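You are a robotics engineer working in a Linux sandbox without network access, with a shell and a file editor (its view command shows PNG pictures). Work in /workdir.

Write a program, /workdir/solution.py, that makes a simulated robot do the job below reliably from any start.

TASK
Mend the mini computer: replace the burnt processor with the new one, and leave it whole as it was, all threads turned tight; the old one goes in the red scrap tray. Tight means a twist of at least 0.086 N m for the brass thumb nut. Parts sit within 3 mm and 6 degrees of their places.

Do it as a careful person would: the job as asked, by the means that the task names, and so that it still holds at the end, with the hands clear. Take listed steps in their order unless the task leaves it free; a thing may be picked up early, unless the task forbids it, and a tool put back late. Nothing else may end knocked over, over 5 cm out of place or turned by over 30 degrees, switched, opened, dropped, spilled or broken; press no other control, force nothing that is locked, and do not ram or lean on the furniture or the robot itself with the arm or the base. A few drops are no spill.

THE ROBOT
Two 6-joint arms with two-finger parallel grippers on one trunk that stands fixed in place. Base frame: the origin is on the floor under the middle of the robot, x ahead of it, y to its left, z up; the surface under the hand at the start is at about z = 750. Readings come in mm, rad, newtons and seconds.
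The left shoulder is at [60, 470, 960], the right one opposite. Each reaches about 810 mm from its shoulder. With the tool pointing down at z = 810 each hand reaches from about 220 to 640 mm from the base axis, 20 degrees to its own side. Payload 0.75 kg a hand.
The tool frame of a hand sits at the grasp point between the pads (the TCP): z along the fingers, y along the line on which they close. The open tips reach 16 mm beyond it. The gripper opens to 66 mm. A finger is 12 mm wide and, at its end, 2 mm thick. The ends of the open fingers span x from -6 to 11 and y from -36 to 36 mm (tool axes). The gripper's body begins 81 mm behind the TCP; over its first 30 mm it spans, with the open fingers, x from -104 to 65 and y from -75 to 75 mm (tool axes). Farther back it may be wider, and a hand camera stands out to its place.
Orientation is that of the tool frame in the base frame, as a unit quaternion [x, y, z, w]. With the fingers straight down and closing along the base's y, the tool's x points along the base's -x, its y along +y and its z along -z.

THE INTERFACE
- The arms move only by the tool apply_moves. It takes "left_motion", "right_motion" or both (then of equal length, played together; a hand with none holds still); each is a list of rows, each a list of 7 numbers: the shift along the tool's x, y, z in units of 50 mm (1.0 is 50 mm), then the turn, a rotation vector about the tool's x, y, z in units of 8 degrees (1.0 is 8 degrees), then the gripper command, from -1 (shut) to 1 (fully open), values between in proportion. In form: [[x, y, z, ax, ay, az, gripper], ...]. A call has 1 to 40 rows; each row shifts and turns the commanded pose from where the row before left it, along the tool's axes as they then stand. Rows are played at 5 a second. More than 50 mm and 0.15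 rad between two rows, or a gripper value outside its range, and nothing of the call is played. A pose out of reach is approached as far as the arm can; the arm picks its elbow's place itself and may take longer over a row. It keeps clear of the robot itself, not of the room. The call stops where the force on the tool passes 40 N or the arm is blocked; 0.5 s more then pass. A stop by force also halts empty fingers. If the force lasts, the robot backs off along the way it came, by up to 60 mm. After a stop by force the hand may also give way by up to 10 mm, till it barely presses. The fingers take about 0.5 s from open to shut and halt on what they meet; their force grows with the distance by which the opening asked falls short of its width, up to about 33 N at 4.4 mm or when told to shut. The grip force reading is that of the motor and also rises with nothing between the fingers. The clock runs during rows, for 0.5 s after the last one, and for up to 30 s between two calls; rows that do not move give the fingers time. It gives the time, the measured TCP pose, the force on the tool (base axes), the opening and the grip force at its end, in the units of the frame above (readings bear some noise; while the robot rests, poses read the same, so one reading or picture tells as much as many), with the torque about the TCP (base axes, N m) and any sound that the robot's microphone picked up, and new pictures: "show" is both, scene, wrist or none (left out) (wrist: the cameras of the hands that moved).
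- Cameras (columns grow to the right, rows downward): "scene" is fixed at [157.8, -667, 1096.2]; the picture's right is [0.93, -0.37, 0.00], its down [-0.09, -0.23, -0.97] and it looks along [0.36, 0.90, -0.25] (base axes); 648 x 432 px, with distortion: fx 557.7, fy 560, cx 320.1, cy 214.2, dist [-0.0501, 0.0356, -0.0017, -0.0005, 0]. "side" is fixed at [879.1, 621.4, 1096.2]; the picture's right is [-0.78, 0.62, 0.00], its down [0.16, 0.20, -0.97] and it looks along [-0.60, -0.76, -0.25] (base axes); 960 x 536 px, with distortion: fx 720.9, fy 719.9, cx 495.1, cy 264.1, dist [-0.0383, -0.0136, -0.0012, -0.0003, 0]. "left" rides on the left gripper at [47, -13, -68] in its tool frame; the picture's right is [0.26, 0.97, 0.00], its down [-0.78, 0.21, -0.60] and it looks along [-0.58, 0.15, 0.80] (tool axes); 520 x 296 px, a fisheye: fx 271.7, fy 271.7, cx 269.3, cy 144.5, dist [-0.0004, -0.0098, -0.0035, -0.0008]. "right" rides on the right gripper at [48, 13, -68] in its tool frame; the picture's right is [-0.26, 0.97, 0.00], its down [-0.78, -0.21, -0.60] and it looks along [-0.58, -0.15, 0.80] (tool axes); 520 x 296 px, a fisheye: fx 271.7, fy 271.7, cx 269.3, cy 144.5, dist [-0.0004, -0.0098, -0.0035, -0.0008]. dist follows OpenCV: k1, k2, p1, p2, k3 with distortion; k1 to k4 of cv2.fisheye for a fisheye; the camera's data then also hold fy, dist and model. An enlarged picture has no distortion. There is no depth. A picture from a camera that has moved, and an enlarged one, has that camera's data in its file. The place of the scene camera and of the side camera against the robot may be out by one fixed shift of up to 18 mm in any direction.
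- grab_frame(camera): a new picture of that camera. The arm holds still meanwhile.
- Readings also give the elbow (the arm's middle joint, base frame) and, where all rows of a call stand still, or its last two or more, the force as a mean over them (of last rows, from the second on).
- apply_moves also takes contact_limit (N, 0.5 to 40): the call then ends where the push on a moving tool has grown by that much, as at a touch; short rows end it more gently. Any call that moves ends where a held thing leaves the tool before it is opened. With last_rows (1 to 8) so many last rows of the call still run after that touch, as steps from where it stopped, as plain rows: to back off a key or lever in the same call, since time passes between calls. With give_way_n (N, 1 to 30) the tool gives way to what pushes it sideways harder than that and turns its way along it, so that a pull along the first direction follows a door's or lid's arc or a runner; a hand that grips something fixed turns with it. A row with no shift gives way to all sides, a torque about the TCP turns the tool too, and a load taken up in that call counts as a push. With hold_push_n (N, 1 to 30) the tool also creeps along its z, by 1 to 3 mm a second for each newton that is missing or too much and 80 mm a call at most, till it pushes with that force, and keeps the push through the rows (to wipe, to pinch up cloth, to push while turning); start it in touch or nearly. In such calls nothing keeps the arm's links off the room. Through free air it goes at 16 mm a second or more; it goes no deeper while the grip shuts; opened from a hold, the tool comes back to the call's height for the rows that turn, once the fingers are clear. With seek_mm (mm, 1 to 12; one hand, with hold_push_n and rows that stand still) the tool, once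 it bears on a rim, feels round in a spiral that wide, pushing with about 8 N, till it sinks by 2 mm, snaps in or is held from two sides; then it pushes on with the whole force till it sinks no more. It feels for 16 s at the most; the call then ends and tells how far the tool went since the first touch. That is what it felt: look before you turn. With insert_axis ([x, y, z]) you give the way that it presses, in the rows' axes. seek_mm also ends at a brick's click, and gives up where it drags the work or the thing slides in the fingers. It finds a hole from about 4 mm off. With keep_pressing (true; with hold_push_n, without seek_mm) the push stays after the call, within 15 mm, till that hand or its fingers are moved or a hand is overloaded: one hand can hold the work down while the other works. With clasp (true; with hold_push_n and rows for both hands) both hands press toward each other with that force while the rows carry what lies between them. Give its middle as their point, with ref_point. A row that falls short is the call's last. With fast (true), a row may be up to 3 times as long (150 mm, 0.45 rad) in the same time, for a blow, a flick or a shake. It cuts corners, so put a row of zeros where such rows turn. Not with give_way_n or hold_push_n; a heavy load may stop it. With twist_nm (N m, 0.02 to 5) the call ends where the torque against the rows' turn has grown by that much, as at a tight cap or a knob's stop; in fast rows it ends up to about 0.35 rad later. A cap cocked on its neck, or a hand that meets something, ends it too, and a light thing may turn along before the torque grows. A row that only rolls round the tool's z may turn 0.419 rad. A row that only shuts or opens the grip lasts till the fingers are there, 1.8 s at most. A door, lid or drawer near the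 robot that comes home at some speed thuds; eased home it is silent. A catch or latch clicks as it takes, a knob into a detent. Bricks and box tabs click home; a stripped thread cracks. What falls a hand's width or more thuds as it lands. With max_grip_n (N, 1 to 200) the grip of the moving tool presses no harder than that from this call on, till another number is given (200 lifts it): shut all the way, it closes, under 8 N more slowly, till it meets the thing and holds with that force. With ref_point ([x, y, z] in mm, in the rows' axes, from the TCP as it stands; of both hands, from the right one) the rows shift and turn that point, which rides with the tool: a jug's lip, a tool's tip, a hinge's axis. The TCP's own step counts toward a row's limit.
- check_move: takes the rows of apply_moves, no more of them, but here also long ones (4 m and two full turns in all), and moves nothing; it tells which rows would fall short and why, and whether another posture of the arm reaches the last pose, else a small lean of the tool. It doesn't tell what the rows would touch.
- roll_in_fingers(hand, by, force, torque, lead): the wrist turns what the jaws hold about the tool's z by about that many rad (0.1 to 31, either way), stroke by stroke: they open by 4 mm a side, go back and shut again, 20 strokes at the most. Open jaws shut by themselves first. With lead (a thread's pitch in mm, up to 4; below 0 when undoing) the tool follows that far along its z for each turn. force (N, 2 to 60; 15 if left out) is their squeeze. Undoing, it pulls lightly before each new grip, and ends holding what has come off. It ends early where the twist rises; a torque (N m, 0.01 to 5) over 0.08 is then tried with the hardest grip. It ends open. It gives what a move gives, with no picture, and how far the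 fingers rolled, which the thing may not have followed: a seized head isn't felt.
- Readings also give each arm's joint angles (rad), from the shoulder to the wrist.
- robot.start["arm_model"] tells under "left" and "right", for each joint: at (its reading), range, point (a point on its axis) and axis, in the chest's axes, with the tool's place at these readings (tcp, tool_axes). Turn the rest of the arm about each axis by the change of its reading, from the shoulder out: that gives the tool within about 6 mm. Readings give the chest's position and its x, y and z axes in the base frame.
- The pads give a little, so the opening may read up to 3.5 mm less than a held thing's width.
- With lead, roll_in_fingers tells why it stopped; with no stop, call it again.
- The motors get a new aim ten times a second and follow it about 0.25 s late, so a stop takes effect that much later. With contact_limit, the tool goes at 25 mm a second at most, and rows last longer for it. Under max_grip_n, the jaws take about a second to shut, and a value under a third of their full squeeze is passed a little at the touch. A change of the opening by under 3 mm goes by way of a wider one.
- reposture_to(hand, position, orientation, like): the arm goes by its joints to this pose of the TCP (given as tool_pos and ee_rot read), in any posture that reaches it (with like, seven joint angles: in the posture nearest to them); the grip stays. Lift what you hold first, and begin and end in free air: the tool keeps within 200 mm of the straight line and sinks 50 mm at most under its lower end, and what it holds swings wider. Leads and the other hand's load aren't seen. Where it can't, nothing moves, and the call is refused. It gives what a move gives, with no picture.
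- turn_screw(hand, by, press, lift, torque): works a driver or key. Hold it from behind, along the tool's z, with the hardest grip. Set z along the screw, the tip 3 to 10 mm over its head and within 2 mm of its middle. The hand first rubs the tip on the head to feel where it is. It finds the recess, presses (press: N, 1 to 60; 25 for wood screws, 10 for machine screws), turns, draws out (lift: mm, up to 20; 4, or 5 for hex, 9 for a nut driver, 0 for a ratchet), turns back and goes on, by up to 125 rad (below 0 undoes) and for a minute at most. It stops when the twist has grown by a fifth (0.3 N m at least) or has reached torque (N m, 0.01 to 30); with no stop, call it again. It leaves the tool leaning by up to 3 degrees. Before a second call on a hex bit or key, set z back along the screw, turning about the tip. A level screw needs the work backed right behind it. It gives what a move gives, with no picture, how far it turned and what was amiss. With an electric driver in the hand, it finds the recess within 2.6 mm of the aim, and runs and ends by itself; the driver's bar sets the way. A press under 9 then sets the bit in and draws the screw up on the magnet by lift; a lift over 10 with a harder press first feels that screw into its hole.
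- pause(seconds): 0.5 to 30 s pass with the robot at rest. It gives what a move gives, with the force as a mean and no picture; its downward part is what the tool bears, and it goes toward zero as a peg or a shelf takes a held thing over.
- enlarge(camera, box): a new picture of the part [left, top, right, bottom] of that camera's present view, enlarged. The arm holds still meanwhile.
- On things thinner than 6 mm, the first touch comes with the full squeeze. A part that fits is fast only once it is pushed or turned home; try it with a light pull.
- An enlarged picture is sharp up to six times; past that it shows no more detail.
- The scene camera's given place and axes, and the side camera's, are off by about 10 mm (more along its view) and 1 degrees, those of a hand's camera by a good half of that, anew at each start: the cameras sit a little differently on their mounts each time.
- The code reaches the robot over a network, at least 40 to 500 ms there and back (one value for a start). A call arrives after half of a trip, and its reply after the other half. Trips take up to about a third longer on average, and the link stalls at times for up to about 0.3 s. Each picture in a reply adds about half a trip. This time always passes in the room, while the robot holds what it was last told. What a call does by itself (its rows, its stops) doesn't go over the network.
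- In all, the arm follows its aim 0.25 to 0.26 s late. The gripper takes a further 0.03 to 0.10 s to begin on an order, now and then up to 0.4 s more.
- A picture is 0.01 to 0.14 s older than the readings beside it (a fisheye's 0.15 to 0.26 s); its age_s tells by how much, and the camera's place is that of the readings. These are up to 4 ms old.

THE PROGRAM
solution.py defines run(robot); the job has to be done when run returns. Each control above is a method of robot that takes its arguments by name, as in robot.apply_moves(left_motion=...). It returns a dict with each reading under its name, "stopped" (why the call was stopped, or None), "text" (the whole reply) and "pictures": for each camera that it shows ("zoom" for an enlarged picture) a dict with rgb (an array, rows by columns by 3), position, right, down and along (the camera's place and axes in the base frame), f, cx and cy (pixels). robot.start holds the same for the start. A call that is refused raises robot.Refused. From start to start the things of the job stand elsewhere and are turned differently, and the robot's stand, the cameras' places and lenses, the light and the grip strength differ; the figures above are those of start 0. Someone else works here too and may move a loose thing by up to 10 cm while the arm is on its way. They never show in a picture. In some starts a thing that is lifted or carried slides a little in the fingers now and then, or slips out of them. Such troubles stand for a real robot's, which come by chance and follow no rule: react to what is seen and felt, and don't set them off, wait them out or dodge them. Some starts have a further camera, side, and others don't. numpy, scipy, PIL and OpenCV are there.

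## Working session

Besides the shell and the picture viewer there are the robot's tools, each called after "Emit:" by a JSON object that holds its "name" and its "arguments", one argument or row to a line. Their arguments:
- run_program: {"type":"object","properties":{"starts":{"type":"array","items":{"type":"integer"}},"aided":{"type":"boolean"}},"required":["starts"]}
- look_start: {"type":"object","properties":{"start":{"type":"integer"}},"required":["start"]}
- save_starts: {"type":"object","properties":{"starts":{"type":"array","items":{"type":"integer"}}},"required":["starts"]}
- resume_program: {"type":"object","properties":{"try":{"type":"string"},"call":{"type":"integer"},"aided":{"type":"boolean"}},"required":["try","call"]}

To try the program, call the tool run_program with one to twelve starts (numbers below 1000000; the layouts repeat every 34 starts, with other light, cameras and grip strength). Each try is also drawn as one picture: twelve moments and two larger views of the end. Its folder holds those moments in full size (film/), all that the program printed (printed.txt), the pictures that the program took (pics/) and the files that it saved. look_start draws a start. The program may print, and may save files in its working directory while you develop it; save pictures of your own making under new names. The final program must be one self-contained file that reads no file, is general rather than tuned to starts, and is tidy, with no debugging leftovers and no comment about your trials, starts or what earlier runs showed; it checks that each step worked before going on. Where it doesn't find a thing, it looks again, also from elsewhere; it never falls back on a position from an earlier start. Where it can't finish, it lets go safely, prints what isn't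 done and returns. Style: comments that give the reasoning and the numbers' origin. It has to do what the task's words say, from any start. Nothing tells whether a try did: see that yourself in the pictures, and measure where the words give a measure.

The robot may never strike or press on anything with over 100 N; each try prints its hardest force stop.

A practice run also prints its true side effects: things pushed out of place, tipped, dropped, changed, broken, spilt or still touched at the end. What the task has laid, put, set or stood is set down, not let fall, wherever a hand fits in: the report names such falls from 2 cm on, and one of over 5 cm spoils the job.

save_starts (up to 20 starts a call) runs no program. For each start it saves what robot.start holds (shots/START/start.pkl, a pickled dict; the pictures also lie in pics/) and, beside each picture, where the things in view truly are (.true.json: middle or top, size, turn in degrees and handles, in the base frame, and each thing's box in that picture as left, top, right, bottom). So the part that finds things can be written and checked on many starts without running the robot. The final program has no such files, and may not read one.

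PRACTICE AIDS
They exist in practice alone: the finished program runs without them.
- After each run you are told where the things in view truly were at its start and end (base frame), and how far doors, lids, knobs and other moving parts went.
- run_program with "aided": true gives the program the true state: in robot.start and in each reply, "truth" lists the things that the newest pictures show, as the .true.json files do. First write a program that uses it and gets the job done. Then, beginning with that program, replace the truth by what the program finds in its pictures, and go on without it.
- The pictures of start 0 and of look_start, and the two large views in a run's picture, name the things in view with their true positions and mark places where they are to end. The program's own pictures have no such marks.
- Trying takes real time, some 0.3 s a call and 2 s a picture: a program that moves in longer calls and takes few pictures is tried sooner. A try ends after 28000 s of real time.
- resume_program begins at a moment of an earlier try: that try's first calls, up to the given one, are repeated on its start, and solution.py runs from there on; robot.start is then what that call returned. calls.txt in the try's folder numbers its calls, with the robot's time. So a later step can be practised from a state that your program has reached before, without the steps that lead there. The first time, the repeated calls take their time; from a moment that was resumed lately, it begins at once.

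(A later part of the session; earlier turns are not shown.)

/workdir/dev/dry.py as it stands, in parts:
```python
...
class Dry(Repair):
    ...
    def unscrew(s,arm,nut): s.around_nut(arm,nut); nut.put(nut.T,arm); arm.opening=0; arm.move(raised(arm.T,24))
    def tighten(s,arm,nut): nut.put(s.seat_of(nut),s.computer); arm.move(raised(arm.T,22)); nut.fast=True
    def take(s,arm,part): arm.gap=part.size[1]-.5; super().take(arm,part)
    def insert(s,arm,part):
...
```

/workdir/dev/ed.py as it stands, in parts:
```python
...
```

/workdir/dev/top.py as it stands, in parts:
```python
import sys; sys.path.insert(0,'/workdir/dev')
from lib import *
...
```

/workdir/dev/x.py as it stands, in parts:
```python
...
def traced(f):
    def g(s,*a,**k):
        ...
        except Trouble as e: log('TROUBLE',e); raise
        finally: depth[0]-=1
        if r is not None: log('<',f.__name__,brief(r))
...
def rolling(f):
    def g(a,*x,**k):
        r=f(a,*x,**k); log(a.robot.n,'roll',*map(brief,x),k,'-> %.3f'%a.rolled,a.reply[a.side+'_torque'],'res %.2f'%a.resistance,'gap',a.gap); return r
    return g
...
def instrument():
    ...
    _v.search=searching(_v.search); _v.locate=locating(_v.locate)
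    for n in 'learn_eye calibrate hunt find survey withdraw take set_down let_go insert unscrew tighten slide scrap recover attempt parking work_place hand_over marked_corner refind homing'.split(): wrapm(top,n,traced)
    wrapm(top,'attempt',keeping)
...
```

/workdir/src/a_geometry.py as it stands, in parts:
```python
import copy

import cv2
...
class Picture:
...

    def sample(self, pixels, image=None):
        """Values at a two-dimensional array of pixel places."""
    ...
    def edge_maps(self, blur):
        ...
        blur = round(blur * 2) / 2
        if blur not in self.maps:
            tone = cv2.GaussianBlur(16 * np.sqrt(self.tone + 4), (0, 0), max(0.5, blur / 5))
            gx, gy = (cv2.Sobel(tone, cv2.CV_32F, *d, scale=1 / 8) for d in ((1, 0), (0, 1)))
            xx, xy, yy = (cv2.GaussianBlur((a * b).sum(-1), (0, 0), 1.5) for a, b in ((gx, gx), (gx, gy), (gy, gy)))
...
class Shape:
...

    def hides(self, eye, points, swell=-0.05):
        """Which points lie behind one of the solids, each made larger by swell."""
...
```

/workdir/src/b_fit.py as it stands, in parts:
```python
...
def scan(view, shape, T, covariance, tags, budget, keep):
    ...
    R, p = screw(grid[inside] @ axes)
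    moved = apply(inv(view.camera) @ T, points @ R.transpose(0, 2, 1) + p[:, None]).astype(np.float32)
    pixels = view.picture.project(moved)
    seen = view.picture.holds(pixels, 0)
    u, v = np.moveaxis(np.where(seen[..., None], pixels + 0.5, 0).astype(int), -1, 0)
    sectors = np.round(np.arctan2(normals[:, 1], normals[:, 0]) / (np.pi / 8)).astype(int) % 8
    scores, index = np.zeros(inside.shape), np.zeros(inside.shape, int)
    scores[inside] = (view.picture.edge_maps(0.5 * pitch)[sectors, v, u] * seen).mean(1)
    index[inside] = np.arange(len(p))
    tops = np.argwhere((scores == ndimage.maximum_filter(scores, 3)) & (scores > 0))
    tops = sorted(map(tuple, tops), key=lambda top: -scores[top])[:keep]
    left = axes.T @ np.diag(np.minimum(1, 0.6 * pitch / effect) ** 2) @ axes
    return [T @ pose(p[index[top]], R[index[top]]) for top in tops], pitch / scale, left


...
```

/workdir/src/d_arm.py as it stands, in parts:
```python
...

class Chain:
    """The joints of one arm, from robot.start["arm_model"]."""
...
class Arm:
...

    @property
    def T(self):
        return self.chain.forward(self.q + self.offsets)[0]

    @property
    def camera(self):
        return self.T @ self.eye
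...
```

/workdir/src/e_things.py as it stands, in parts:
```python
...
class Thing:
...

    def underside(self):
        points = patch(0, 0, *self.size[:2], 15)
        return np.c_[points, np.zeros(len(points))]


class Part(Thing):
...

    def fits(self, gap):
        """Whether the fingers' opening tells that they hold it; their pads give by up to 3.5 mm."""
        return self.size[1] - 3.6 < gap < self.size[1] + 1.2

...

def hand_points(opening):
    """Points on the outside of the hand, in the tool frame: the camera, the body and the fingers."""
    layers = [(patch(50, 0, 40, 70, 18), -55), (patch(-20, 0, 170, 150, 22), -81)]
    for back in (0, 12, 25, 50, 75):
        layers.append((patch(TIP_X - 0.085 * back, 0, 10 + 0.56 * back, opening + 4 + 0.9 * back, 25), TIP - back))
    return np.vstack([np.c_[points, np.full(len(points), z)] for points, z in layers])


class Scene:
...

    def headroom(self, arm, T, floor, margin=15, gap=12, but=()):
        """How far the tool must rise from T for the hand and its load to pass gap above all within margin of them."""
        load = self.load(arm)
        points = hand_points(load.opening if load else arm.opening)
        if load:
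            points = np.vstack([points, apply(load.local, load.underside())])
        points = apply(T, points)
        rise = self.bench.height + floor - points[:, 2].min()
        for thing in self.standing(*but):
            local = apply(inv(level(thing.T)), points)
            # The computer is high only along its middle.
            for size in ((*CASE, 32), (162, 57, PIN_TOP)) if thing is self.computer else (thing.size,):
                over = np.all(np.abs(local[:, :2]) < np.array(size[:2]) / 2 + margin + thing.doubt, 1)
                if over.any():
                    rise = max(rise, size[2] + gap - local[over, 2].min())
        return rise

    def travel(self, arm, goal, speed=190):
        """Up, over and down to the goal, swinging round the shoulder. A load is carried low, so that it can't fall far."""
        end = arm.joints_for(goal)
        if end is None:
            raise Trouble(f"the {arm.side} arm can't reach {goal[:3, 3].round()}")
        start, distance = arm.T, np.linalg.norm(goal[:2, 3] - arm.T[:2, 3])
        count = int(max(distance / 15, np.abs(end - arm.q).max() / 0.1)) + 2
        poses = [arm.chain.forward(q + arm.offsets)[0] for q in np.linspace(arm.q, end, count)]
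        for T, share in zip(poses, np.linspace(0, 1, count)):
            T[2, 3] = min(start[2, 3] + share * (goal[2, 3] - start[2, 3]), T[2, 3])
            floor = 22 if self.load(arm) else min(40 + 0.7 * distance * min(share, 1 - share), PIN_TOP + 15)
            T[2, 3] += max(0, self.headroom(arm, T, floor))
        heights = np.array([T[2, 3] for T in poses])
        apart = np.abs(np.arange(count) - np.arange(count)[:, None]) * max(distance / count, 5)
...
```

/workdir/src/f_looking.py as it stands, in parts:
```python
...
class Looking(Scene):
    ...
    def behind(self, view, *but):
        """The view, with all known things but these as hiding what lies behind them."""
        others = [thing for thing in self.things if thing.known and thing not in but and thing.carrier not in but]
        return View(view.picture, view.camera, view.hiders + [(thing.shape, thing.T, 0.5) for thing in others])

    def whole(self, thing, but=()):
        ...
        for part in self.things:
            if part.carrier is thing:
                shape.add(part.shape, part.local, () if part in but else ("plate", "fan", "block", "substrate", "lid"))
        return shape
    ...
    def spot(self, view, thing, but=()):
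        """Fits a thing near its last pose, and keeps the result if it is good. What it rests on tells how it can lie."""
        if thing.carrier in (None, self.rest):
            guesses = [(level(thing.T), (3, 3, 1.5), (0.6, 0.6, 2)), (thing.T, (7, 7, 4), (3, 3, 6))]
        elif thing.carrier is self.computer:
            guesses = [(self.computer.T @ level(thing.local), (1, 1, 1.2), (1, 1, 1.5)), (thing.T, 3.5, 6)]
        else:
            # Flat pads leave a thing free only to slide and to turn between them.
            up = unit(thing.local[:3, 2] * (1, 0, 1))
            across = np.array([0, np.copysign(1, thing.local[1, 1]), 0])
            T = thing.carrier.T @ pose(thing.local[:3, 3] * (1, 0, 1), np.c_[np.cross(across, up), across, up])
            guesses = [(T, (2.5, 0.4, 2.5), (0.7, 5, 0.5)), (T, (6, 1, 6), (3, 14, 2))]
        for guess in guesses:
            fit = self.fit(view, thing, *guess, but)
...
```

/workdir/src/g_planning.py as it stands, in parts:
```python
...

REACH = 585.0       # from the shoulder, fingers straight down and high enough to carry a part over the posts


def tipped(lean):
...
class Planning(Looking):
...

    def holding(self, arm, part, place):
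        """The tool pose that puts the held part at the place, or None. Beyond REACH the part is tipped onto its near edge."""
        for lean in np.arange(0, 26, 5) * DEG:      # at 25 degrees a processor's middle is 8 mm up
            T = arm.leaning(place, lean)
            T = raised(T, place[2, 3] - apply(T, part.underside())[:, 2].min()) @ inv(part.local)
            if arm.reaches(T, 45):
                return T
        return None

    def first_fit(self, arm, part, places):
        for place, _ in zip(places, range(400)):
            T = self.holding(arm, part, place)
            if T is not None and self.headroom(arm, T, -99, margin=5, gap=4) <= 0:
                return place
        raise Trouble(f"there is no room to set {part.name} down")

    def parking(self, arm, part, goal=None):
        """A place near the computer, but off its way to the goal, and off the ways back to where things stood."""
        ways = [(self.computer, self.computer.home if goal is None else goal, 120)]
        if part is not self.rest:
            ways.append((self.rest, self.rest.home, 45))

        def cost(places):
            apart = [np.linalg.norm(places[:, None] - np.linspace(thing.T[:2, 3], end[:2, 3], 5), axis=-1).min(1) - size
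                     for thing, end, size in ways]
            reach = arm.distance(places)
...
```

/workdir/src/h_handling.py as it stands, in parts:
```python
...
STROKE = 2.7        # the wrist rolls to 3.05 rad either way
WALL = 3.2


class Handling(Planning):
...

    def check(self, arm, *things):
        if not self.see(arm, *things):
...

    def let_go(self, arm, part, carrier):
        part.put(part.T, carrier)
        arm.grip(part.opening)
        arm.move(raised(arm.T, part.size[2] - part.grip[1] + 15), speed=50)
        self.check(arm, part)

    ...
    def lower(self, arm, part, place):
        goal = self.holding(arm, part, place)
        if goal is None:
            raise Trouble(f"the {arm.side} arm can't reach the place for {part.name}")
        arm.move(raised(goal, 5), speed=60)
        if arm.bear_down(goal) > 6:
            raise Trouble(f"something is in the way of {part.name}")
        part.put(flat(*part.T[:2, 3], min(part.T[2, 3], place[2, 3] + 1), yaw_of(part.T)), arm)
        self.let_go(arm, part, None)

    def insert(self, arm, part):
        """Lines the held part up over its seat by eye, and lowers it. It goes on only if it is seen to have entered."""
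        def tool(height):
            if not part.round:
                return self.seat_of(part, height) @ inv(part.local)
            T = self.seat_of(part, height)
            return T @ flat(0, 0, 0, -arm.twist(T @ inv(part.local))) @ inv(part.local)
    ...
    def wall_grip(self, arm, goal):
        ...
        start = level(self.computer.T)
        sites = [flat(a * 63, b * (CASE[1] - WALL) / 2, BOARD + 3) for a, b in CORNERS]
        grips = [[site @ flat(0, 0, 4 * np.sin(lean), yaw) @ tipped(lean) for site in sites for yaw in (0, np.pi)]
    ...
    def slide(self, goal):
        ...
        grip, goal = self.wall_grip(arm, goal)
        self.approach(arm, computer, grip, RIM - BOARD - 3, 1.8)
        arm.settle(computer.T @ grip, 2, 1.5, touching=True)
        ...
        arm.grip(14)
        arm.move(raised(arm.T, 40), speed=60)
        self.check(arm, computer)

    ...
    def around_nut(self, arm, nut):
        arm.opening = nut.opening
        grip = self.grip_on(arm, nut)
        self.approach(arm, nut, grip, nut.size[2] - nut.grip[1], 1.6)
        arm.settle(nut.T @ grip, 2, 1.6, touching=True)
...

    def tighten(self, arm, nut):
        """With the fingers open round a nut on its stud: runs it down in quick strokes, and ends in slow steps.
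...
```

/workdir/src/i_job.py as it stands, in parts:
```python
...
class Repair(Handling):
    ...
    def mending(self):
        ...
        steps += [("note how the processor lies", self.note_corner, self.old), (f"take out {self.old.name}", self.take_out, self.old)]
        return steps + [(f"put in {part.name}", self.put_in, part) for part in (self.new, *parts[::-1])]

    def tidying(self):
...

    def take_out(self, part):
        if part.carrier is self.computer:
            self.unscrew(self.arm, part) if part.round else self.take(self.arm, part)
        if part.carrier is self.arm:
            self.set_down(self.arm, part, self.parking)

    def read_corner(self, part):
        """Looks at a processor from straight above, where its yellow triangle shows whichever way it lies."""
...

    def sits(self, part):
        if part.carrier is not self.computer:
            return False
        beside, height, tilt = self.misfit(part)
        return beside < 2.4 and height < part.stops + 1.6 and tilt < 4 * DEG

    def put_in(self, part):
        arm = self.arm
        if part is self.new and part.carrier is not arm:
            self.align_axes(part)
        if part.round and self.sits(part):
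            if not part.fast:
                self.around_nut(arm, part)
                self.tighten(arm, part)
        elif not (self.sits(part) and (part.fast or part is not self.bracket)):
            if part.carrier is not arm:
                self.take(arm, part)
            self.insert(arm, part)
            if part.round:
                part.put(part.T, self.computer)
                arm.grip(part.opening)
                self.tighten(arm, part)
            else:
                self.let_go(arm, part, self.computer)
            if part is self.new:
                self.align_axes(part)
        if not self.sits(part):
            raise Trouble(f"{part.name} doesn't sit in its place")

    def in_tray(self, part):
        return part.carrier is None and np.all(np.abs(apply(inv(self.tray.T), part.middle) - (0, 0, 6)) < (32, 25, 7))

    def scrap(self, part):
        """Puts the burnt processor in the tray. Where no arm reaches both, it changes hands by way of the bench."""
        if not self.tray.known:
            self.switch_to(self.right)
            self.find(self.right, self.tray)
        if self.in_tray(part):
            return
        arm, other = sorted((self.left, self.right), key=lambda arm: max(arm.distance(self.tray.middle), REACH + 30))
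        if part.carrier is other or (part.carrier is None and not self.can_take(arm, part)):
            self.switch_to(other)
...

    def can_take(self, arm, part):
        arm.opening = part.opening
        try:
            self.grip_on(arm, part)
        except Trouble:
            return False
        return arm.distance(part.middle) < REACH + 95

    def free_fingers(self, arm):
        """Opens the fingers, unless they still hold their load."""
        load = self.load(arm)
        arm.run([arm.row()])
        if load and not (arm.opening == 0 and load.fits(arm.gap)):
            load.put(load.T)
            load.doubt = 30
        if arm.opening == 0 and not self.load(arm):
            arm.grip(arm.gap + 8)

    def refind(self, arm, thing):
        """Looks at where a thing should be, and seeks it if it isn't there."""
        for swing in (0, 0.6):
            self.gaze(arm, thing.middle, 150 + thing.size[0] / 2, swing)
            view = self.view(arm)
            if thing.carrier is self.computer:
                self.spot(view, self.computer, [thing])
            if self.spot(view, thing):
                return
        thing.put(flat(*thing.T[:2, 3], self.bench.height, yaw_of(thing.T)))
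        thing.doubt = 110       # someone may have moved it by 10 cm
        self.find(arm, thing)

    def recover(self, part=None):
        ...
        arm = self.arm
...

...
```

```bash
cd /workdir; cp -r src /tmp/src_029; cat > /tmp/e1.py <<'E'
import sys; sys.path.insert(0,'/workdir/dev')
from ed import sub
sub('a','''    def hides(self, eye''','''    def distance(self, points, most=6.0):
        """About how far each point is outside the solids (below 0: inside), up to most."""
        distance = np.full(points.shape[:-1], most)
        for planes, middle, radius in self.solids:
            near = np.linalg.norm(points - middle, axis=-1) < radius + most
            distance[near] = np.minimum(distance[near], (points[near] @ planes[:, :3].T + planes[:, 3]).max(-1))
        return distance

    def hides(self, eye''')
sub('b','''    moved = apply(inv(view.camera) @ T, points @ R.transpose(0, 2, 1) + p[:, None]).astype(np.float32)
    pixels = view.picture.project(moved)
    seen = view.picture.holds(pixels, 0)
    u, v = np.moveaxis(np.where(seen[..., None], pixels + 0.5, 0).astype(int), -1, 0)
    sectors = np.round(np.arctan2(normals[:, 1], normals[:, 0]) / (np.pi / 8)).astype(int) % 8
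    scores, index = np.zeros(inside.shape), np.zeros(inside.shape, int)
    scores[inside] = (view.picture.edge_maps(0.5 * pitch)[sectors, v, u] * seen).mean(1)
''','''    sectors = np.round(np.arctan2(normals[:, 1], normals[:, 0]) / (np.pi / 8)).astype(int) % 8
    means = []
    for some in np.array_split(np.arange(len(p)), 1 + len(p) // 1000):
        moved = apply(inv(view.camera) @ T, points @ R[some].transpose(0, 2, 1) + p[some, None])
        v, u, seen = view.picture.cells(moved)
        means.append((view.picture.edge_maps(0.5 * pitch)[sectors, v, u] * seen).mean(1))
    scores, index = np.zeros(inside.shape), np.zeros(inside.shape, int)
    scores[inside] = np.concatenate(means)
''')
sub('a','''    def sample(self''','''    def cells(self, points):
        """The rows and columns that points fall on, and which of them are in the picture."""
        pixels = self.project(points.astype(np.float32))
        seen = self.holds(pixels, 0)
        columns, rows = np.moveaxis(np.where(seen[..., None], pixels + 0.5, 0).astype(int), -1, 0)
        return rows, columns, seen

    def sample(self''')
sub('a','''        if blur not in self.maps:
''','''        if blur not in self.maps:
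            self.maps = dict(list(self.maps.items())[-2:])      # they are large, so only the last few are kept
''')
sub('d','''class Chain:''','''def backed(T, distance):
    """The tool drawn back along its fingers."""
    return T @ pose((0, 0, -distance))


class Chain:''')
sub('d','''
    @property
    def resistance(self):
        """The torque (N m) that acts against the wrist as it turns a screw in."""
        return -float(self.read_pose[:3, 2] @ self.reply[self.side + "_torque"])
''','')
sub('e','''    def underside(self):
        points = patch(0, 0, *self.size[:2], 15)
        return np.c_[points, np.zeros(len(points))]
''','''    def box(self):
        """Points on the bottom and the top of the box round it."""
        points = patch(0, 0, *self.size[:2], 15)
        return np.vstack([np.c_[points, np.full(len(points), z)] for z in (0, self.size[2])])
''')
sub('e','''def hand_points(opening):
    """Points on the outside of the hand, in the tool frame: the camera, the body and the fingers."""
    layers = [(patch(50, 0, 40, 70, 18), -55), (patch(-20, 0, 170, 150, 22), -81)]
    for back in (0, 12, 25, 50, 75):
        layers.append((patch(TIP_X - 0.085 * back, 0, 10 + 0.56 * back, opening + 4 + 0.9 * back, 25), TIP - back))
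    return np.vstack([np.c_[points, np.full(len(points), z)] for points, z in layers])
''','''def stacked(layers):
    return np.vstack([np.c_[points, np.full(len(points), z)] for points, z in layers])


# The undersides of the hand's camera and of the gripper's body, in the tool frame.
BODY = stacked([(patch(50, 0, 40, 70, 18), -55), (patch(-20, 0, 170, 150, 22), -81)])


def hand_points(opening):
    """Points on the hand, with the space between the fingers counted in."""
    return np.vstack([BODY, stacked((patch(TIP_X - 0.085 * back, 0, 10 + 0.56 * back, opening + 4 + 0.9 * back, 25), TIP - back)
                                    for back in (0, 12, 25, 50, 75))])


def finger_points(opening):
    """Points on each finger, close enough together that no post or wall slips between them."""
    return stacked((border(10 + 0.56 * back, 1.9 + 0.34 * back, 3 + back / 10)
                    + (TIP_X - 0.085 * back, side * (opening / 2 + 0.9 + 0.27 * back)), TIP - back)
                   for back in (0, 3, 7, 12, 18, 25, 33, 42, 52, 64) for side in (-1, 1))
''')
sub('e','''        points = hand_points(load.opening if load else arm.opening)
        if load:
            points = np.vstack([points, apply(load.local, load.underside())])
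        points = apply(T, points)
        rise = self.bench.height + floor - points[:, 2].min()
        for thing in self.standing(*but):
            local = apply(inv(level(thing.T)), points)
            # The computer is high only along its middle.
            for size in ((*CASE, 32), (162, 57, PIN_TOP)) if thing is self.computer else (thing.size,):
                over = np.all(np.abs(local[:, :2]) < np.array(size[:2]) / 2 + margin + thing.doubt, 1)
                if over.any():
                    rise = max(rise, size[2] + gap - local[over, 2].min())
        return rise
''','''        points = hand_points(load.opening if load else arm.opening)
        if load:
            points = np.vstack([points, apply(load.local, load.box())])
        points = apply(T, points)
        rise = self.bench.height + floor - points[:, 2].min()
        for thing in self.others(load, *but):
            frame = inv(level(thing.T))
            local, own = apply(frame, points), apply(frame @ thing.T, thing.box())
            sizes = [np.r_[2 * np.abs(own[:, :2]).max(0), own[:, 2].max()]]
            # The computer is high only along its middle.
            for size in ((*CASE, 32), (162, 57, PIN_TOP)) if thing is self.computer else sizes:
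                over = np.all(np.abs(local[:, :2]) < np.array(size[:2]) / 2 + margin + thing.doubt, 1)
                if over.any():
                    rise = max(rise, size[2] + gap - local[over, 2].min())
        return rise

    def clearance(self, points, but):
        """For each set of points: how near it comes to the bench or to any thing but one."""
        distances = [thing.shape.distance(apply(inv(thing.T), points)) for thing in self.others(but)]
        return np.min([points[..., 2] - self.bench.height, *distances], 0).min(-1)

    def body_is_free(self, T, room):
        """Whether the hand's body stays off the bench, and comes low only where that is bare. room: see Bench.room."""
        points = apply(T, BODY)
        heights = points[:, 2] - self.bench.height
        return heights.min() > 5 and np.all(room(points[heights < 35]) > -10)
''')
sub('e','''    def headroom(self''','''    def others(self, *but):
        """All known things but these and what rides on them."""
        return [thing for thing in self.things if thing.known and not any(one and one in (thing, thing.carrier) for one in but)]

    def headroom(self''')
sub('f','''        others = [thing for thing in self.things if thing.known and thing not in but and thing.carrier not in but]
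        return View(view.picture, view.camera, view.hiders + [(thing.shape, thing.T, 0.5) for thing in others])
''','''        hiders = [(thing.shape, thing.T, 0.5) for thing in self.others(*but) if not thing.doubt]
        return View(view.picture, view.camera, view.hiders + hiders)
''')
sub('f','''            if part.carrier is thing:
''','''            if part.carrier is thing and not part.doubt:
''')
sub('f','''        if thing.carrier in (None, self.rest):
            guesses = [(level(thing.T), (3, 3, 1.5), (0.6, 0.6, 2)), (thing.T, (7, 7, 4), (3, 3, 6))]
        elif thing.carrier is self.computer:
            guesses = [(self.computer.T @ level(thing.local), (1, 1, 1.2), (1, 1, 1.5)), (thing.T, 3.5, 6)]
        else:
            # Flat pads leave a thing free only to slide and to turn between them.
            up = unit(thing.local[:3, 2] * (1, 0, 1))
            across = np.array([0, np.copysign(1, thing.local[1, 1]), 0])
            T = thing.carrier.T @ pose(thing.local[:3, 3] * (1, 0, 1), np.c_[np.cross(across, up), across, up])
            guesses = [(T, (2.5, 0.4, 2.5), (0.7, 5, 0.5)), (T, (6, 1, 6), (3, 14, 2))]
''','''        if isinstance(thing.carrier, Arm) and abs(thing.local[1, 2]) < 0.7:
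            # Flat pads leave a thing free only to slide and to swing between them.
            up = unit(thing.local[:3, 2] * (1, 0, 1))
            across = np.array([0, np.copysign(1, thing.local[1, 1]), 0])
            held, tip = pose(thing.local[:3, 3] * (1, 0, 1), np.c_[np.cross(across, up), across, up]), pose((0, 0, TIP - 3))
            guesses = [(thing.carrier.T @ held, (2.5, 0.4, 2.5), (0.7, 5, 0.5))]
            guesses += [(thing.carrier.T @ nudge(tip, (0, 0, 0, 0, swing * DEG, 0)) @ inv(tip) @ held, (6, 1, 6), (3, 12, 2))
                        for swing in (0, 25, -25, 50, -50)]
        elif tilt_of(thing.T) > 6 * DEG:
            guesses = [(thing.T, 1.5, 2), (thing.T, 4, 9)]
        elif thing.carrier is self.computer:
            guesses = [(self.computer.T @ level(thing.local), (1, 1, 1.2), (1, 1, 1.5)), (thing.T, 3.5, 6)]
        else:
            guesses = [(level(thing.T), (3, 3, 1.5), (0.6, 0.6, 2)), (thing.T, (7, 7, 4), (3, 3, 6))]
''')

sub('g','''REACH = 585.0       # from the shoulder, fingers straight down and high enough to carry a part over the posts
''','''REACH = 585.0       # from the shoulder, fingers straight down and high enough to carry a part over the posts
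MOST_PITCH = 40 * DEG       # with the fingertips on the bench, the gripper's body then just clears it
''')
sub('g','''    def holding(self, arm, part, place):
        """The tool pose that puts the held part at the place, or None. Beyond REACH the part is tipped onto its near edge."""
        for lean in np.arange(0, 26, 5) * DEG:      # at 25 degrees a processor's middle is 8 mm up
            T = arm.leaning(place, lean)
            T = raised(T, place[2, 3] - apply(T, part.underside())[:, 2].min()) @ inv(part.local)
            if arm.reaches(T, 45):
                return T
        return None

    def first_fit(self, arm, part, places):
        for place, _ in zip(places, range(400)):
            T = self.holding(arm, part, place)
            if T is not None and self.headroom(arm, T, -99, margin=5, gap=4) <= 0:
                return place
        raise Trouble(f"there is no room to set {part.name} down")
''','''    def holding(self, arm, part, place):
        """The tool pose that sets the held part on the place, as upright as the hand can turn it.

        Beyond REACH the burnt processor may be tipped onto its near edge: at 25 degrees its middle is 8 mm up.
        """
        up = part.local[:3, 2]
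        pitch = np.clip(np.arctan2(up[0], -up[2]), -MOST_PITCH, MOST_PITCH) * (abs(up[1]) < 0.7)
        upright = pointing_down(place[:3, 3], yaw_of(place) + heading(inv(part.local)), pitch)
        for lean in np.arange(0, 26 if part is self.old else 1, 5) * DEG:
            T = arm.leaning(upright, lean)
            box = apply(T @ part.local, part.box())
            T[:3, 3] += place[:3, 3] - (*box[:, :2].mean(0), box[:, 2].min())
            if arm.reaches(T, 45):
                return T
        raise Trouble(f"the {arm.side} arm can't reach the place for {part.name}")

    def first_fit(self, arm, part, places):
        room = self.bench.room([])
        for place, _ in zip(places, range(3000)):
            with contextlib.suppress(Trouble):
                T = self.holding(arm, part, place)
                if self.body_is_free(T, room) and self.headroom(arm, T, -99, margin=5, gap=4) <= 0:
                    return place
        raise Trouble(f"there is no room to set {part.name} down")
''')
sub('a','import copy\n','import contextlib\nimport copy\nimport itertools\n')
open('/workdir/src/g_planning.py','a').write('''
    def any_grip(self, arm, part):
        """For a part that lies anyhow: the grip and the opening that best avoid all else and let it be set upright."""
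        half = (part.size[2] - part.grip[1]) / 2        # of the band that the pads bear on
        frames = [(flat(0, 0, part.grip[1] + half, yaw), part.size[1]) for yaw in np.arange(0, 6.28, part.period)]
        if part.round:      # lying on its side, it can also be got out by its ends
            frames += [(pose((0, 0, part.size[2] / 2), turn((end * np.pi / 2, 0, 0))), part.size[2]) for end in (-1, 1)]
        offsets = [0] if part.round else np.array([0, -0.2, 0.2, -0.35, 0.35]) * min(part.size[0], 100)
        choices = []
        for frame, width in frames:
            across = (part.T @ frame)[:3, 1]
            if abs(across[2]) > 0.65:
                continue
            down = unit(across * across[2] - (0, 0, 1))
            for pitch, x, depth in itertools.product(np.linspace(-1, 1, 7) * MOST_PITCH, offsets, (1, 0.3)):
                R = np.c_[np.cross(across, down), across, down] @ turn((0, pitch, 0))
                T = pose(apply(part.T @ frame, (x, 0, 0)), R) @ pose((-TIP_X, 0, depth * half - TIP))
                askew = np.arccos(np.clip(-R[:, 2] @ part.T[:3, 2], -1, 1))
                cost = 12 * max(askew - MOST_PITCH, 0) + 2 * askew + abs(pitch) + 2 * abs(across[2]) + abs(x) / 15 - depth
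                cost += 0.3 * abs(arm.twist(T)) + 6 * (width != part.size[1])
                choices += [(cost - spare / 8, T, min(width + spare, FULL_OPENING)) for spare in (10, 5)]
        costs, tools, openings = (np.array(column) for column in zip(*choices))
        for opening in set(openings):
            # The fingertips may just touch what lies under them.
            points = np.array([apply(backed(T, 2), finger_points(opening)) for T in tools[openings == opening]])
            clearance = self.clearance(points, part)
            costs[openings == opening] += np.where(clearance > -2, 2 * np.maximum(2 - clearance, 0) ** 2, np.inf)
        room = self.bench.room([])
        for k in np.argsort(costs)[:np.isfinite(costs).sum()]:
            T = tools[k]
            if (self.body_is_free(T, room) and self.clearance(apply(T, BODY), part) > 5
                    and arm.reaches(T, 40) and arm.reaches(backed(T, 60), 0)):
                return inv(part.T) @ T, openings[k]
        raise Trouble(f"the {arm.side} hand can't get at {part.name}")
''')
E
python /tmp/e1.py; grep -n "underside" src/*.py dev/*.py
```

```text
src/e_things.py:114:# The undersides of the hand's camera and of the gripper's body, in the tool frame.
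src/h_handling.py:85:            if self.bench.room([])(apply(place, part.underside())).min() > 0:
dev/dry.py:48:            if b.room([(o,10) for o in J.standing(t,J.new)])(apply(P,t.underside())).min()>4: t.put(P); break
```

```bash
cd /workdir; cat > /tmp/e2.py <<'E'
import sys,re; sys.path.insert(0,'/workdir/dev')
from ed import sub
def cut(f,start,end,new):
    import glob
    f=glob.glob('/workdir/src/'+f+'_*.py')[0]; s=open(f).read(); i=s.index(start); j=s.index(end,i) if end else len(s)
    open(f,'w').write(s[:i]+new+s[j:])
open('/workdir/dev/ed.py','a').write('''def cut(f,start,end,new):
    f=__import__('glob').glob('/workdir/src/'+f+'_*.py')[0]; s=open(f).read(); assert s.count(start)==1,(start,s.count(start)); i=s.index(start); j=s.index(end,i) if end else len(s)
    open(f,'w').write(s[:i]+new+s[j:])
''') if 'def cut' not in open('/workdir/dev/ed.py').read() else 0
sub('h','''WALL = 3.2
''','''WALL = 3.2
TWIST = 0.13        # N m: half as much again as is asked for, and half of what makes the fingers slip
''')
cut('h','    def check(self','    def let_go','''    def sits(self, part):
        """Whether a part is in its seat; a nut counts from where it rests on its thread."""
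        if part.carrier is not self.computer:
            return False
        beside, height, tilt = self.misfit(part)
        return beside < 2.4 and height < part.stops + (2.5 if part.round else 1.6) and tilt < (10 if part.round else 4) * DEG

    def stands(self, part):
        """Whether a part is upright on the bench, or on the chip rest."""
        upright = tilt_of(part.T) < (10 if part.round else 5) * DEG
        return upright and (part.carrier is self.rest or part.carrier is None and part.T[2, 3] < self.bench.height + 14)

    def check(self, arm, *things):
        if not self.see(arm, *things):
            raise Trouble(f"{things[-1].name} isn't seen where it should be")

    def approach(self, arm, thing, grip, clear, beside, far=22):
        """Brings the open fingers to just before the grip (a tool pose in the thing's frame); from clear back they touch nothing."""
        self.travel(arm, backed(thing.T @ grip, clear + far))
        self.check(arm, thing)
        for _ in range(3):
            arm.settle(backed(thing.T @ grip, clear + 4), beside, 3)
            self.check(arm, thing)
            if np.hypot(*gap_between(thing.T @ grip, arm.T)[:2]) < beside + 0.3:
                break

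    def usual_grip(self, arm, part):
        """Across a part's y, from the side that suits the wrist both here and at the seat. None where that won't do."""
        if not (self.sits(part) or self.stands(part)):
            return None
        # In the socket the fingertips have to land on its ledge, which ends 2.8 mm beyond the processor.
        arm.opening = 42 if part in (self.old, self.new) and self.sits(part) else part.opening
        scrap = part is self.old and part.carrier is None
        grips = [[flat(0, 0, 0, yaw) @ pose((part.grip[0], 0, part.grip[1] + 4 * np.sin(lean))) @ tipped(lean)
                  for yaw in np.arange(0, 6.28, part.period if part.round or scrap else np.pi)]
                 for lean in np.arange(0, 21 if scrap else 1, 5) * DEG]
        places = [part.T] if part.round or part in (self.old, self.rest) else [part.T, self.seat_of(part)]
        return self.grip_among(arm, part, grips, places)

    def take(self, arm, part):
        """Grips a part, however it lies, and lifts it clear of its pins or guides."""
        thin, inside = part in (self.old, self.new), part.carrier is self.computer
        grip = self.usual_grip(arm, part)
        usual = grip is not None
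        if not usual:
            grip, arm.opening = self.any_grip(arm, part)
        snug = arm.opening < part.size[1] + 6
        self.approach(arm, part, grip, part.size[2] - part.grip[1] + 4 * (not usual), 1.2 if snug else 1.6, 22 if usual else 35)
        goal = part.T @ grip
        if usual and part.grip[1] == 0 and (inside or part.T[2, 3] < self.bench.height + REST_HEIGHT / 2):
            arm.bear_down(goal)         # it is only 4 mm thick: the fingertips go right down to what it lies on
        else:
            arm.settle(raised(goal, -0.3), 2, 1.1 if thin or not usual else 1.8, touching=True)
        if gap_between(arm.T, goal)[2] > 2.6:
            raise Trouble(f"the fingers didn't get down beside {part.name}")
        arm.grip(0)
        if not part.fits(arm.gap, abs(grip[2, 1]) > 0.7):
            raise Trouble(f"the fingers didn't close on {part.name}")
        part.put(part.T, arm)
        part.fast = False
        arm.move(raised(arm.T, part.catch + 7 if inside else 12), speed=25, touching=True)
        self.check(arm, part)

''')
sub('h',"part.underside()","part.box()")
sub('h','''        if goal is None:
            raise Trouble(f"the {arm.side} arm can't reach the place for {part.name}")
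''','')
sub('h','''        part.put(flat(*part.T[:2, 3], min(part.T[2, 3], place[2, 3] + 1), yaw_of(part.T)), arm)
''','''        if tilt_of(part.T) < 40 * DEG:
            part.put(flat(*part.T[:2, 3], min(part.T[2, 3], place[2, 3] + 1), yaw_of(part.T)), arm)
''')
sub('h','''        arm.move(raised(arm.T, part.size[2] - part.grip[1] + 15), speed=50)
''','''        arm.move(backed(arm.T, part.size[2] - part.grip[1] + 15), speed=50)
''')
sub('h','''    def insert(self, arm, part):
''','''    def park(self, arm, part):
        """Stands a part on the bench. A nut that lies upside down is turned in two goes."""
        for _ in range(4):
            if part.carrier is not arm:
                self.take(arm, part)
            self.set_down(arm, part, self.parking)
            if self.stands(part):
                return
        raise Trouble(f"{part.name} doesn't stay upright")

    def insert(self, arm, part):
''')
sub('h','''        def tool(height):
''','''        def tool(height):
            if part.local[2, 2] > -np.cos(12 * DEG):
                raise Trouble(f"{part.name} hangs askew in the fingers")
''')
sub('h',"/ 2, BOARD + 3) for a, b in CORNERS]","/ 2, BOARD) for a, b in CORNERS]")
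cut('h','        self.approach(arm, computer, grip','        finally:','''        self.approach(arm, computer, grip, RIM - BOARD, 1.8)
        if arm.bear_down(computer.T @ grip) > 3:
            raise Trouble("the fingers didn't get down beside the case's wall")
        arm.grip(0)
        if not 0.8 < arm.gap < WALL + 1:
            raise Trouble("the fingers didn't close on the case's wall")
        start, held, sink = level(computer.T), inv(arm.T) @ computer.T, 1.5
        goal[:2, 3] += 4 * unit(goal[:2, 3] - start[:2, 3])     # its drag holds the arm back by about this
        count = 1 + int(np.linalg.norm(gap_between(start, goal) / np.repeat([30, 12 * DEG], 3)))
        try:
            # The arm's sag changes on the way, and would lift the fingers off the wall: each leg makes up for the last.
            for share in np.arange(1, count + 1) / count:
                T = between(start, goal, share) @ inv(held)
                arm.move(raised(T, -sink), speed=45, touching=True)
                sink = np.clip(sink + arm.T[2, 3] - T[2, 3] - 0.5, -3, 9)
''')
sub('h','''        arm.move(raised(arm.T, 40), speed=60)
''','''        arm.move(raised(arm.T, 43), speed=60)
''')
sub('h','''        arm.opening = nut.opening
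        grip = self.grip_on(arm, nut)
''','''        grip = self.usual_grip(arm, nut)
        if grip is None:
            raise Trouble("the thumb nut is out of reach")
''')
cut('h','    def tighten(self',None,'''    def screw_down(self, arm, nut, stops):
        """With the fingers open round a nut on its stud: turns it until the twist has ended so many strokes in a row."""
        count = strokes_low = 0
        for _ in range(18):
            self.grip_nut(arm, nut, -STROKE)
            low = self.misfit(nut)[1] < 2.6
            strokes_low += low
            # Six strokes are more than the last 2.6 mm take: by then it is a weak grip that slips before the twist is there.
            stopped = arm.roll(STROKE, twist_nm=TWIST if strokes_low <= 6 else 0.1)
            arm.grip(nut.opening)
            felt = low and "torque" in (stopped or "")
            count = count + 1 if felt and arm.rolled < 1.5 - STROKE else int(felt)
            if count == stops:
                return
        raise Trouble("the thumb nut doesn't get tight")

    def ease_off(self, arm, nut):
        """The bar rocks on the heat sink, so a nut that is alone on it goes 4 rad too deep: this turns it back by that."""
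        self.grip_nut(arm, nut, STROKE)
        arm.roll(STROKE - 4)
        arm.grip(nut.opening)

    def leave_nut(self, arm, nut):
        arm.move(raised(arm.T, 22), speed=50)
        self.check(arm, nut)
''')
sub('e','''    def fits(self, gap):
''','''    def fits(self, gap, endwise=False):
''')
sub('e',"return self.size[1] - 3.6 < gap < self.size[1] + 1.2","return -3.6 < gap - self.size[2 if endwise else 1] < 1.2")

sub('i','''        return steps + [(f"put in {part.name}", self.put_in, part) for part in (self.new, *parts[::-1])]
''','''        steps += [(f"put in {part.name}", self.put_in, part) for part in (self.new, self.sink, self.bar, *self.nuts)]
        steps += [(f"tighten {nut.name}", self.tighten, nut) for nut in self.nuts[::-1]]
        return steps + [(f"put in {self.bracket.name}", self.put_in, self.bracket)]
''')
cut('i','    def take_out(self','    def read_corner','''    def take_out(self, part):
        if part.round and self.sits(part):
            self.unscrew(self.arm, part)
        if not self.stands(part):
            self.park(self.arm, part)

''')
cut('i','    def sits(self','    def in_tray','''    def put_in(self, part):
        arm = self.arm
        if part is self.new and (self.stands(part) or part.carrier is self.computer and tilt_of(part.T) < 4 * DEG):
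            self.align_axes(part)
        if not self.sits(part) or part is self.bracket and not part.fast:
            if self.usual_grip(arm, part) is None:
                self.park(arm, part)
                if part is self.new:
                    self.align_axes(part)
            self.take(arm, part)
            self.insert(arm, part)
            if part.round:
                part.put(part.T, self.computer)
                arm.grip(part.opening)
            else:
                self.let_go(arm, part, self.computer)
            if part is self.new:
                self.align_axes(part)
        elif part.round:
            self.around_nut(arm, part)
        if part.round:
            alone = not all(map(self.sits, self.nuts))
            self.screw_down(arm, part, 1 if alone else 2)
            part.fast = not alone
            if alone:
                self.ease_off(arm, part)
            self.leave_nut(arm, part)
        if not self.sits(part):
            raise Trouble(f"{part.name} doesn't sit in its place")

    def tighten(self, nut):
        if not nut.fast:
            self.put_in(nut)

''')
cut('i','    def can_take(self','    def free_fingers','''    def can_take(self, arm, part):
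        with contextlib.suppress(Trouble):
            if self.usual_grip(arm, part) is None:
                self.any_grip(arm, part)
            return arm.distance(part.middle) < REACH + 95
        return False

''')
cut('i','    def free_fingers(self','    def attempt','''    def free_fingers(self, arm):
        """Opens the fingers, unless they still hold their load."""
        load = self.load(arm)
        arm.run([arm.row()])
        if load and not (arm.opening == 0 and load.fits(arm.gap, abs(load.local[1, 2]) > 0.7)):
            load.put(load.T)
            load.doubt = 30
        if not self.load(arm):
            if arm.opening == 0:
                arm.grip(arm.gap + 8)
            # Only well above everything do they open wide, which frees the camera's view.
            with contextlib.suppress(Trouble):
                arm.move(backed(arm.T, 20), speed=50)
                arm.move(raised(arm.T, max(0, self.headroom(arm, arm.T, 0, margin=40, gap=0, but=[load]))))
            arm.grip(FULL_OPENING if self.headroom(arm, arm.T, 0, margin=40, gap=-15, but=[load]) <= 0 else arm.opening)

    def refind(self, arm, thing):
        """Looks at where a thing should be, and seeks it if it isn't there."""
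        for swing in () if thing.doubt else (0, 0.6):
            self.gaze(arm, thing.middle, 150 + thing.size[0] / 2, swing)
            arm.grip(FULL_OPENING if self.load(arm) is None else 0)
            view = self.view(arm)
            if thing.carrier is self.computer:
                self.spot(view, self.computer, [thing])
            if self.spot(view, thing):
                return
        if isinstance(thing, Part):
            return self.seek(arm, thing)
        thing.doubt = 110       # someone may have moved it by 10 cm
        self.find(arm, thing)

    def recover(self, part=None):
        """After a mishap: finds out anew where the computer and the part are."""
        arm = self.arm
        self.free_fingers(arm)
        if arm not in self.ready:
            return
        if self.load(arm):
            self.set_down(arm, self.load(arm), self.parking)
        before = self.computer.T
        self.refind(arm, self.computer)
        if self.astray(self.computer, *place_of(before)) < 30 and np.linalg.norm((self.computer.T - before)[:2, 3]) > 25:
            self.computer.home = self.computer.T        # where someone else has put it, it may stay
        if self.new.carrier is self.rest and part in (None, self.new):
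            self.refind(arm, self.rest)
        if part:
            self.refind(arm, part)
        if part is self.old and self.bracket.fast:
            if self.tray.known:
                self.refind(arm, self.tray)
        elif part:
            self.bring_near()

''')
sub('i','tries=7','tries=10')
sub('dev/dry.py','t.underside()','t.box()')
sub('dev/dry.py',"    def tighten(s,arm,nut): nut.put(s.seat_of(nut),s.computer); arm.move(raised(arm.T,22)); nut.fast=True\n","    def screw_down(s,arm,nut,n): nut.put(s.seat_of(nut),s.computer)\n    def ease_off(s,*a): pass\n")
sub('dev/x.py',"'res %.2f'%a.resistance,","")
sub('dev/x.py',"unscrew tighten","unscrew screw_down park seek any_grip")
E
python /tmp/e2.py; (python dev/dry.py 0 $(seq 0 16) > /tmp/a.txt & python dev/dry.py 0 $(seq 17 33) > /tmp/b.txt; wait); cat /tmp/a.txt /tmp/b.txt | cut -c1-150
```

```text
0 ok ['slide 79/0', 'studs 549', 'slide 84/0', 'over 613 512'] 9s
1 ok ['slide 94/0', 'studs 550', 'slide 100/0', 'rest back 4', 'over 516 565'] 10s
2 ok ['slide 70/-36', 'studs 558', 'slide 64/35', 'over 523 558'] 9s
3 ok ['studs 569'] 3s
4 ok ['studs 521', 'over 526 533'] 8s
5 ok ['studs 510'] 4s
6 ok ['studs 561', 'over 565 516'] 8s
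7 ok ['slide 42/0', 'studs 551', 'slide 47/0', 'over 617 517'] 8s
8 ok ['slide 154/-23', 'studs 549', 'slide 159/24', 'rest back 3', 'over 524 610'] 10s
9 ok ['studs 476', 'over 565 487'] 7s
10 ok ['studs 571', 'over 616 622'] 8s
11 ok ['slide 38/-11', 'studs 560', 'slide 52/12', 'over 665 474'] 9s
12 ok ['slide 47/-23', 'studs 551', 'slide 52/24', 'over 568 505'] 8s
13 ok ['studs 521', 'over 566 472'] 8s
14 ok ['slide 94/17', 'studs 553', 'slide 88/-18', 'over 516 565'] 10s
15 ok ['slide 167/0', 'studs 551', 'slide 172/0', 'rest back 4', 'over 538 585'] 10s
16 ok ['slide 63/0', 'studs 550', 'slide 63/0', 'over 637 450'] 10s
17 ok ['slide 167/0', 'studs 548', 'slide 170/0', 'rest back 0', 'over 538 559'] 10s
18 ok ['slide 52/0', 'studs 548', 'slide 46/0', 'over 569 563'] 9s
19 ok ['slide 228/0', 'studs 550', 'slide 232/0', 'rest back 7', 'over 567 574'] 10s
20 ok ['studs 547', 'over 578 572'] 8s
21 ok ['studs 553'] 3s
22 ok ['slide 28/-35', 'studs 552', 'slide 36/36', 'over 569 563'] 8s
23 ok ['slide 37/0', 'studs 549', 'slide 37/0', 'over 572 578'] 8s
24 ok ['slide 42/0', 'studs 550', 'slide 47/0', 'over 465 573'] 9s
25 ok ['slide 116/0', 'studs 550', 'slide 122/0', 'rest back 3', 'over 494 558'] 9s
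26 ok ['studs 479', 'over 551 530'] 9s
27 ok ['studs 534', 'over 536 515'] 8s
28 ok ['slide 55/0', 'studs 551', 'slide 60/0', 'over 519 554'] 9s
29 ok ['studs 527', 'over 543 508'] 8s
30 ok ['slide 76/-17', 'studs 549', 'slide 76/18', 'over 613 512'] 9s
31 ok ['studs 463'] 3s
32 ok ['studs 568', 'over 437 603'] 9s
33 ok ['studs 517', 'over 543 508'] 7s
```

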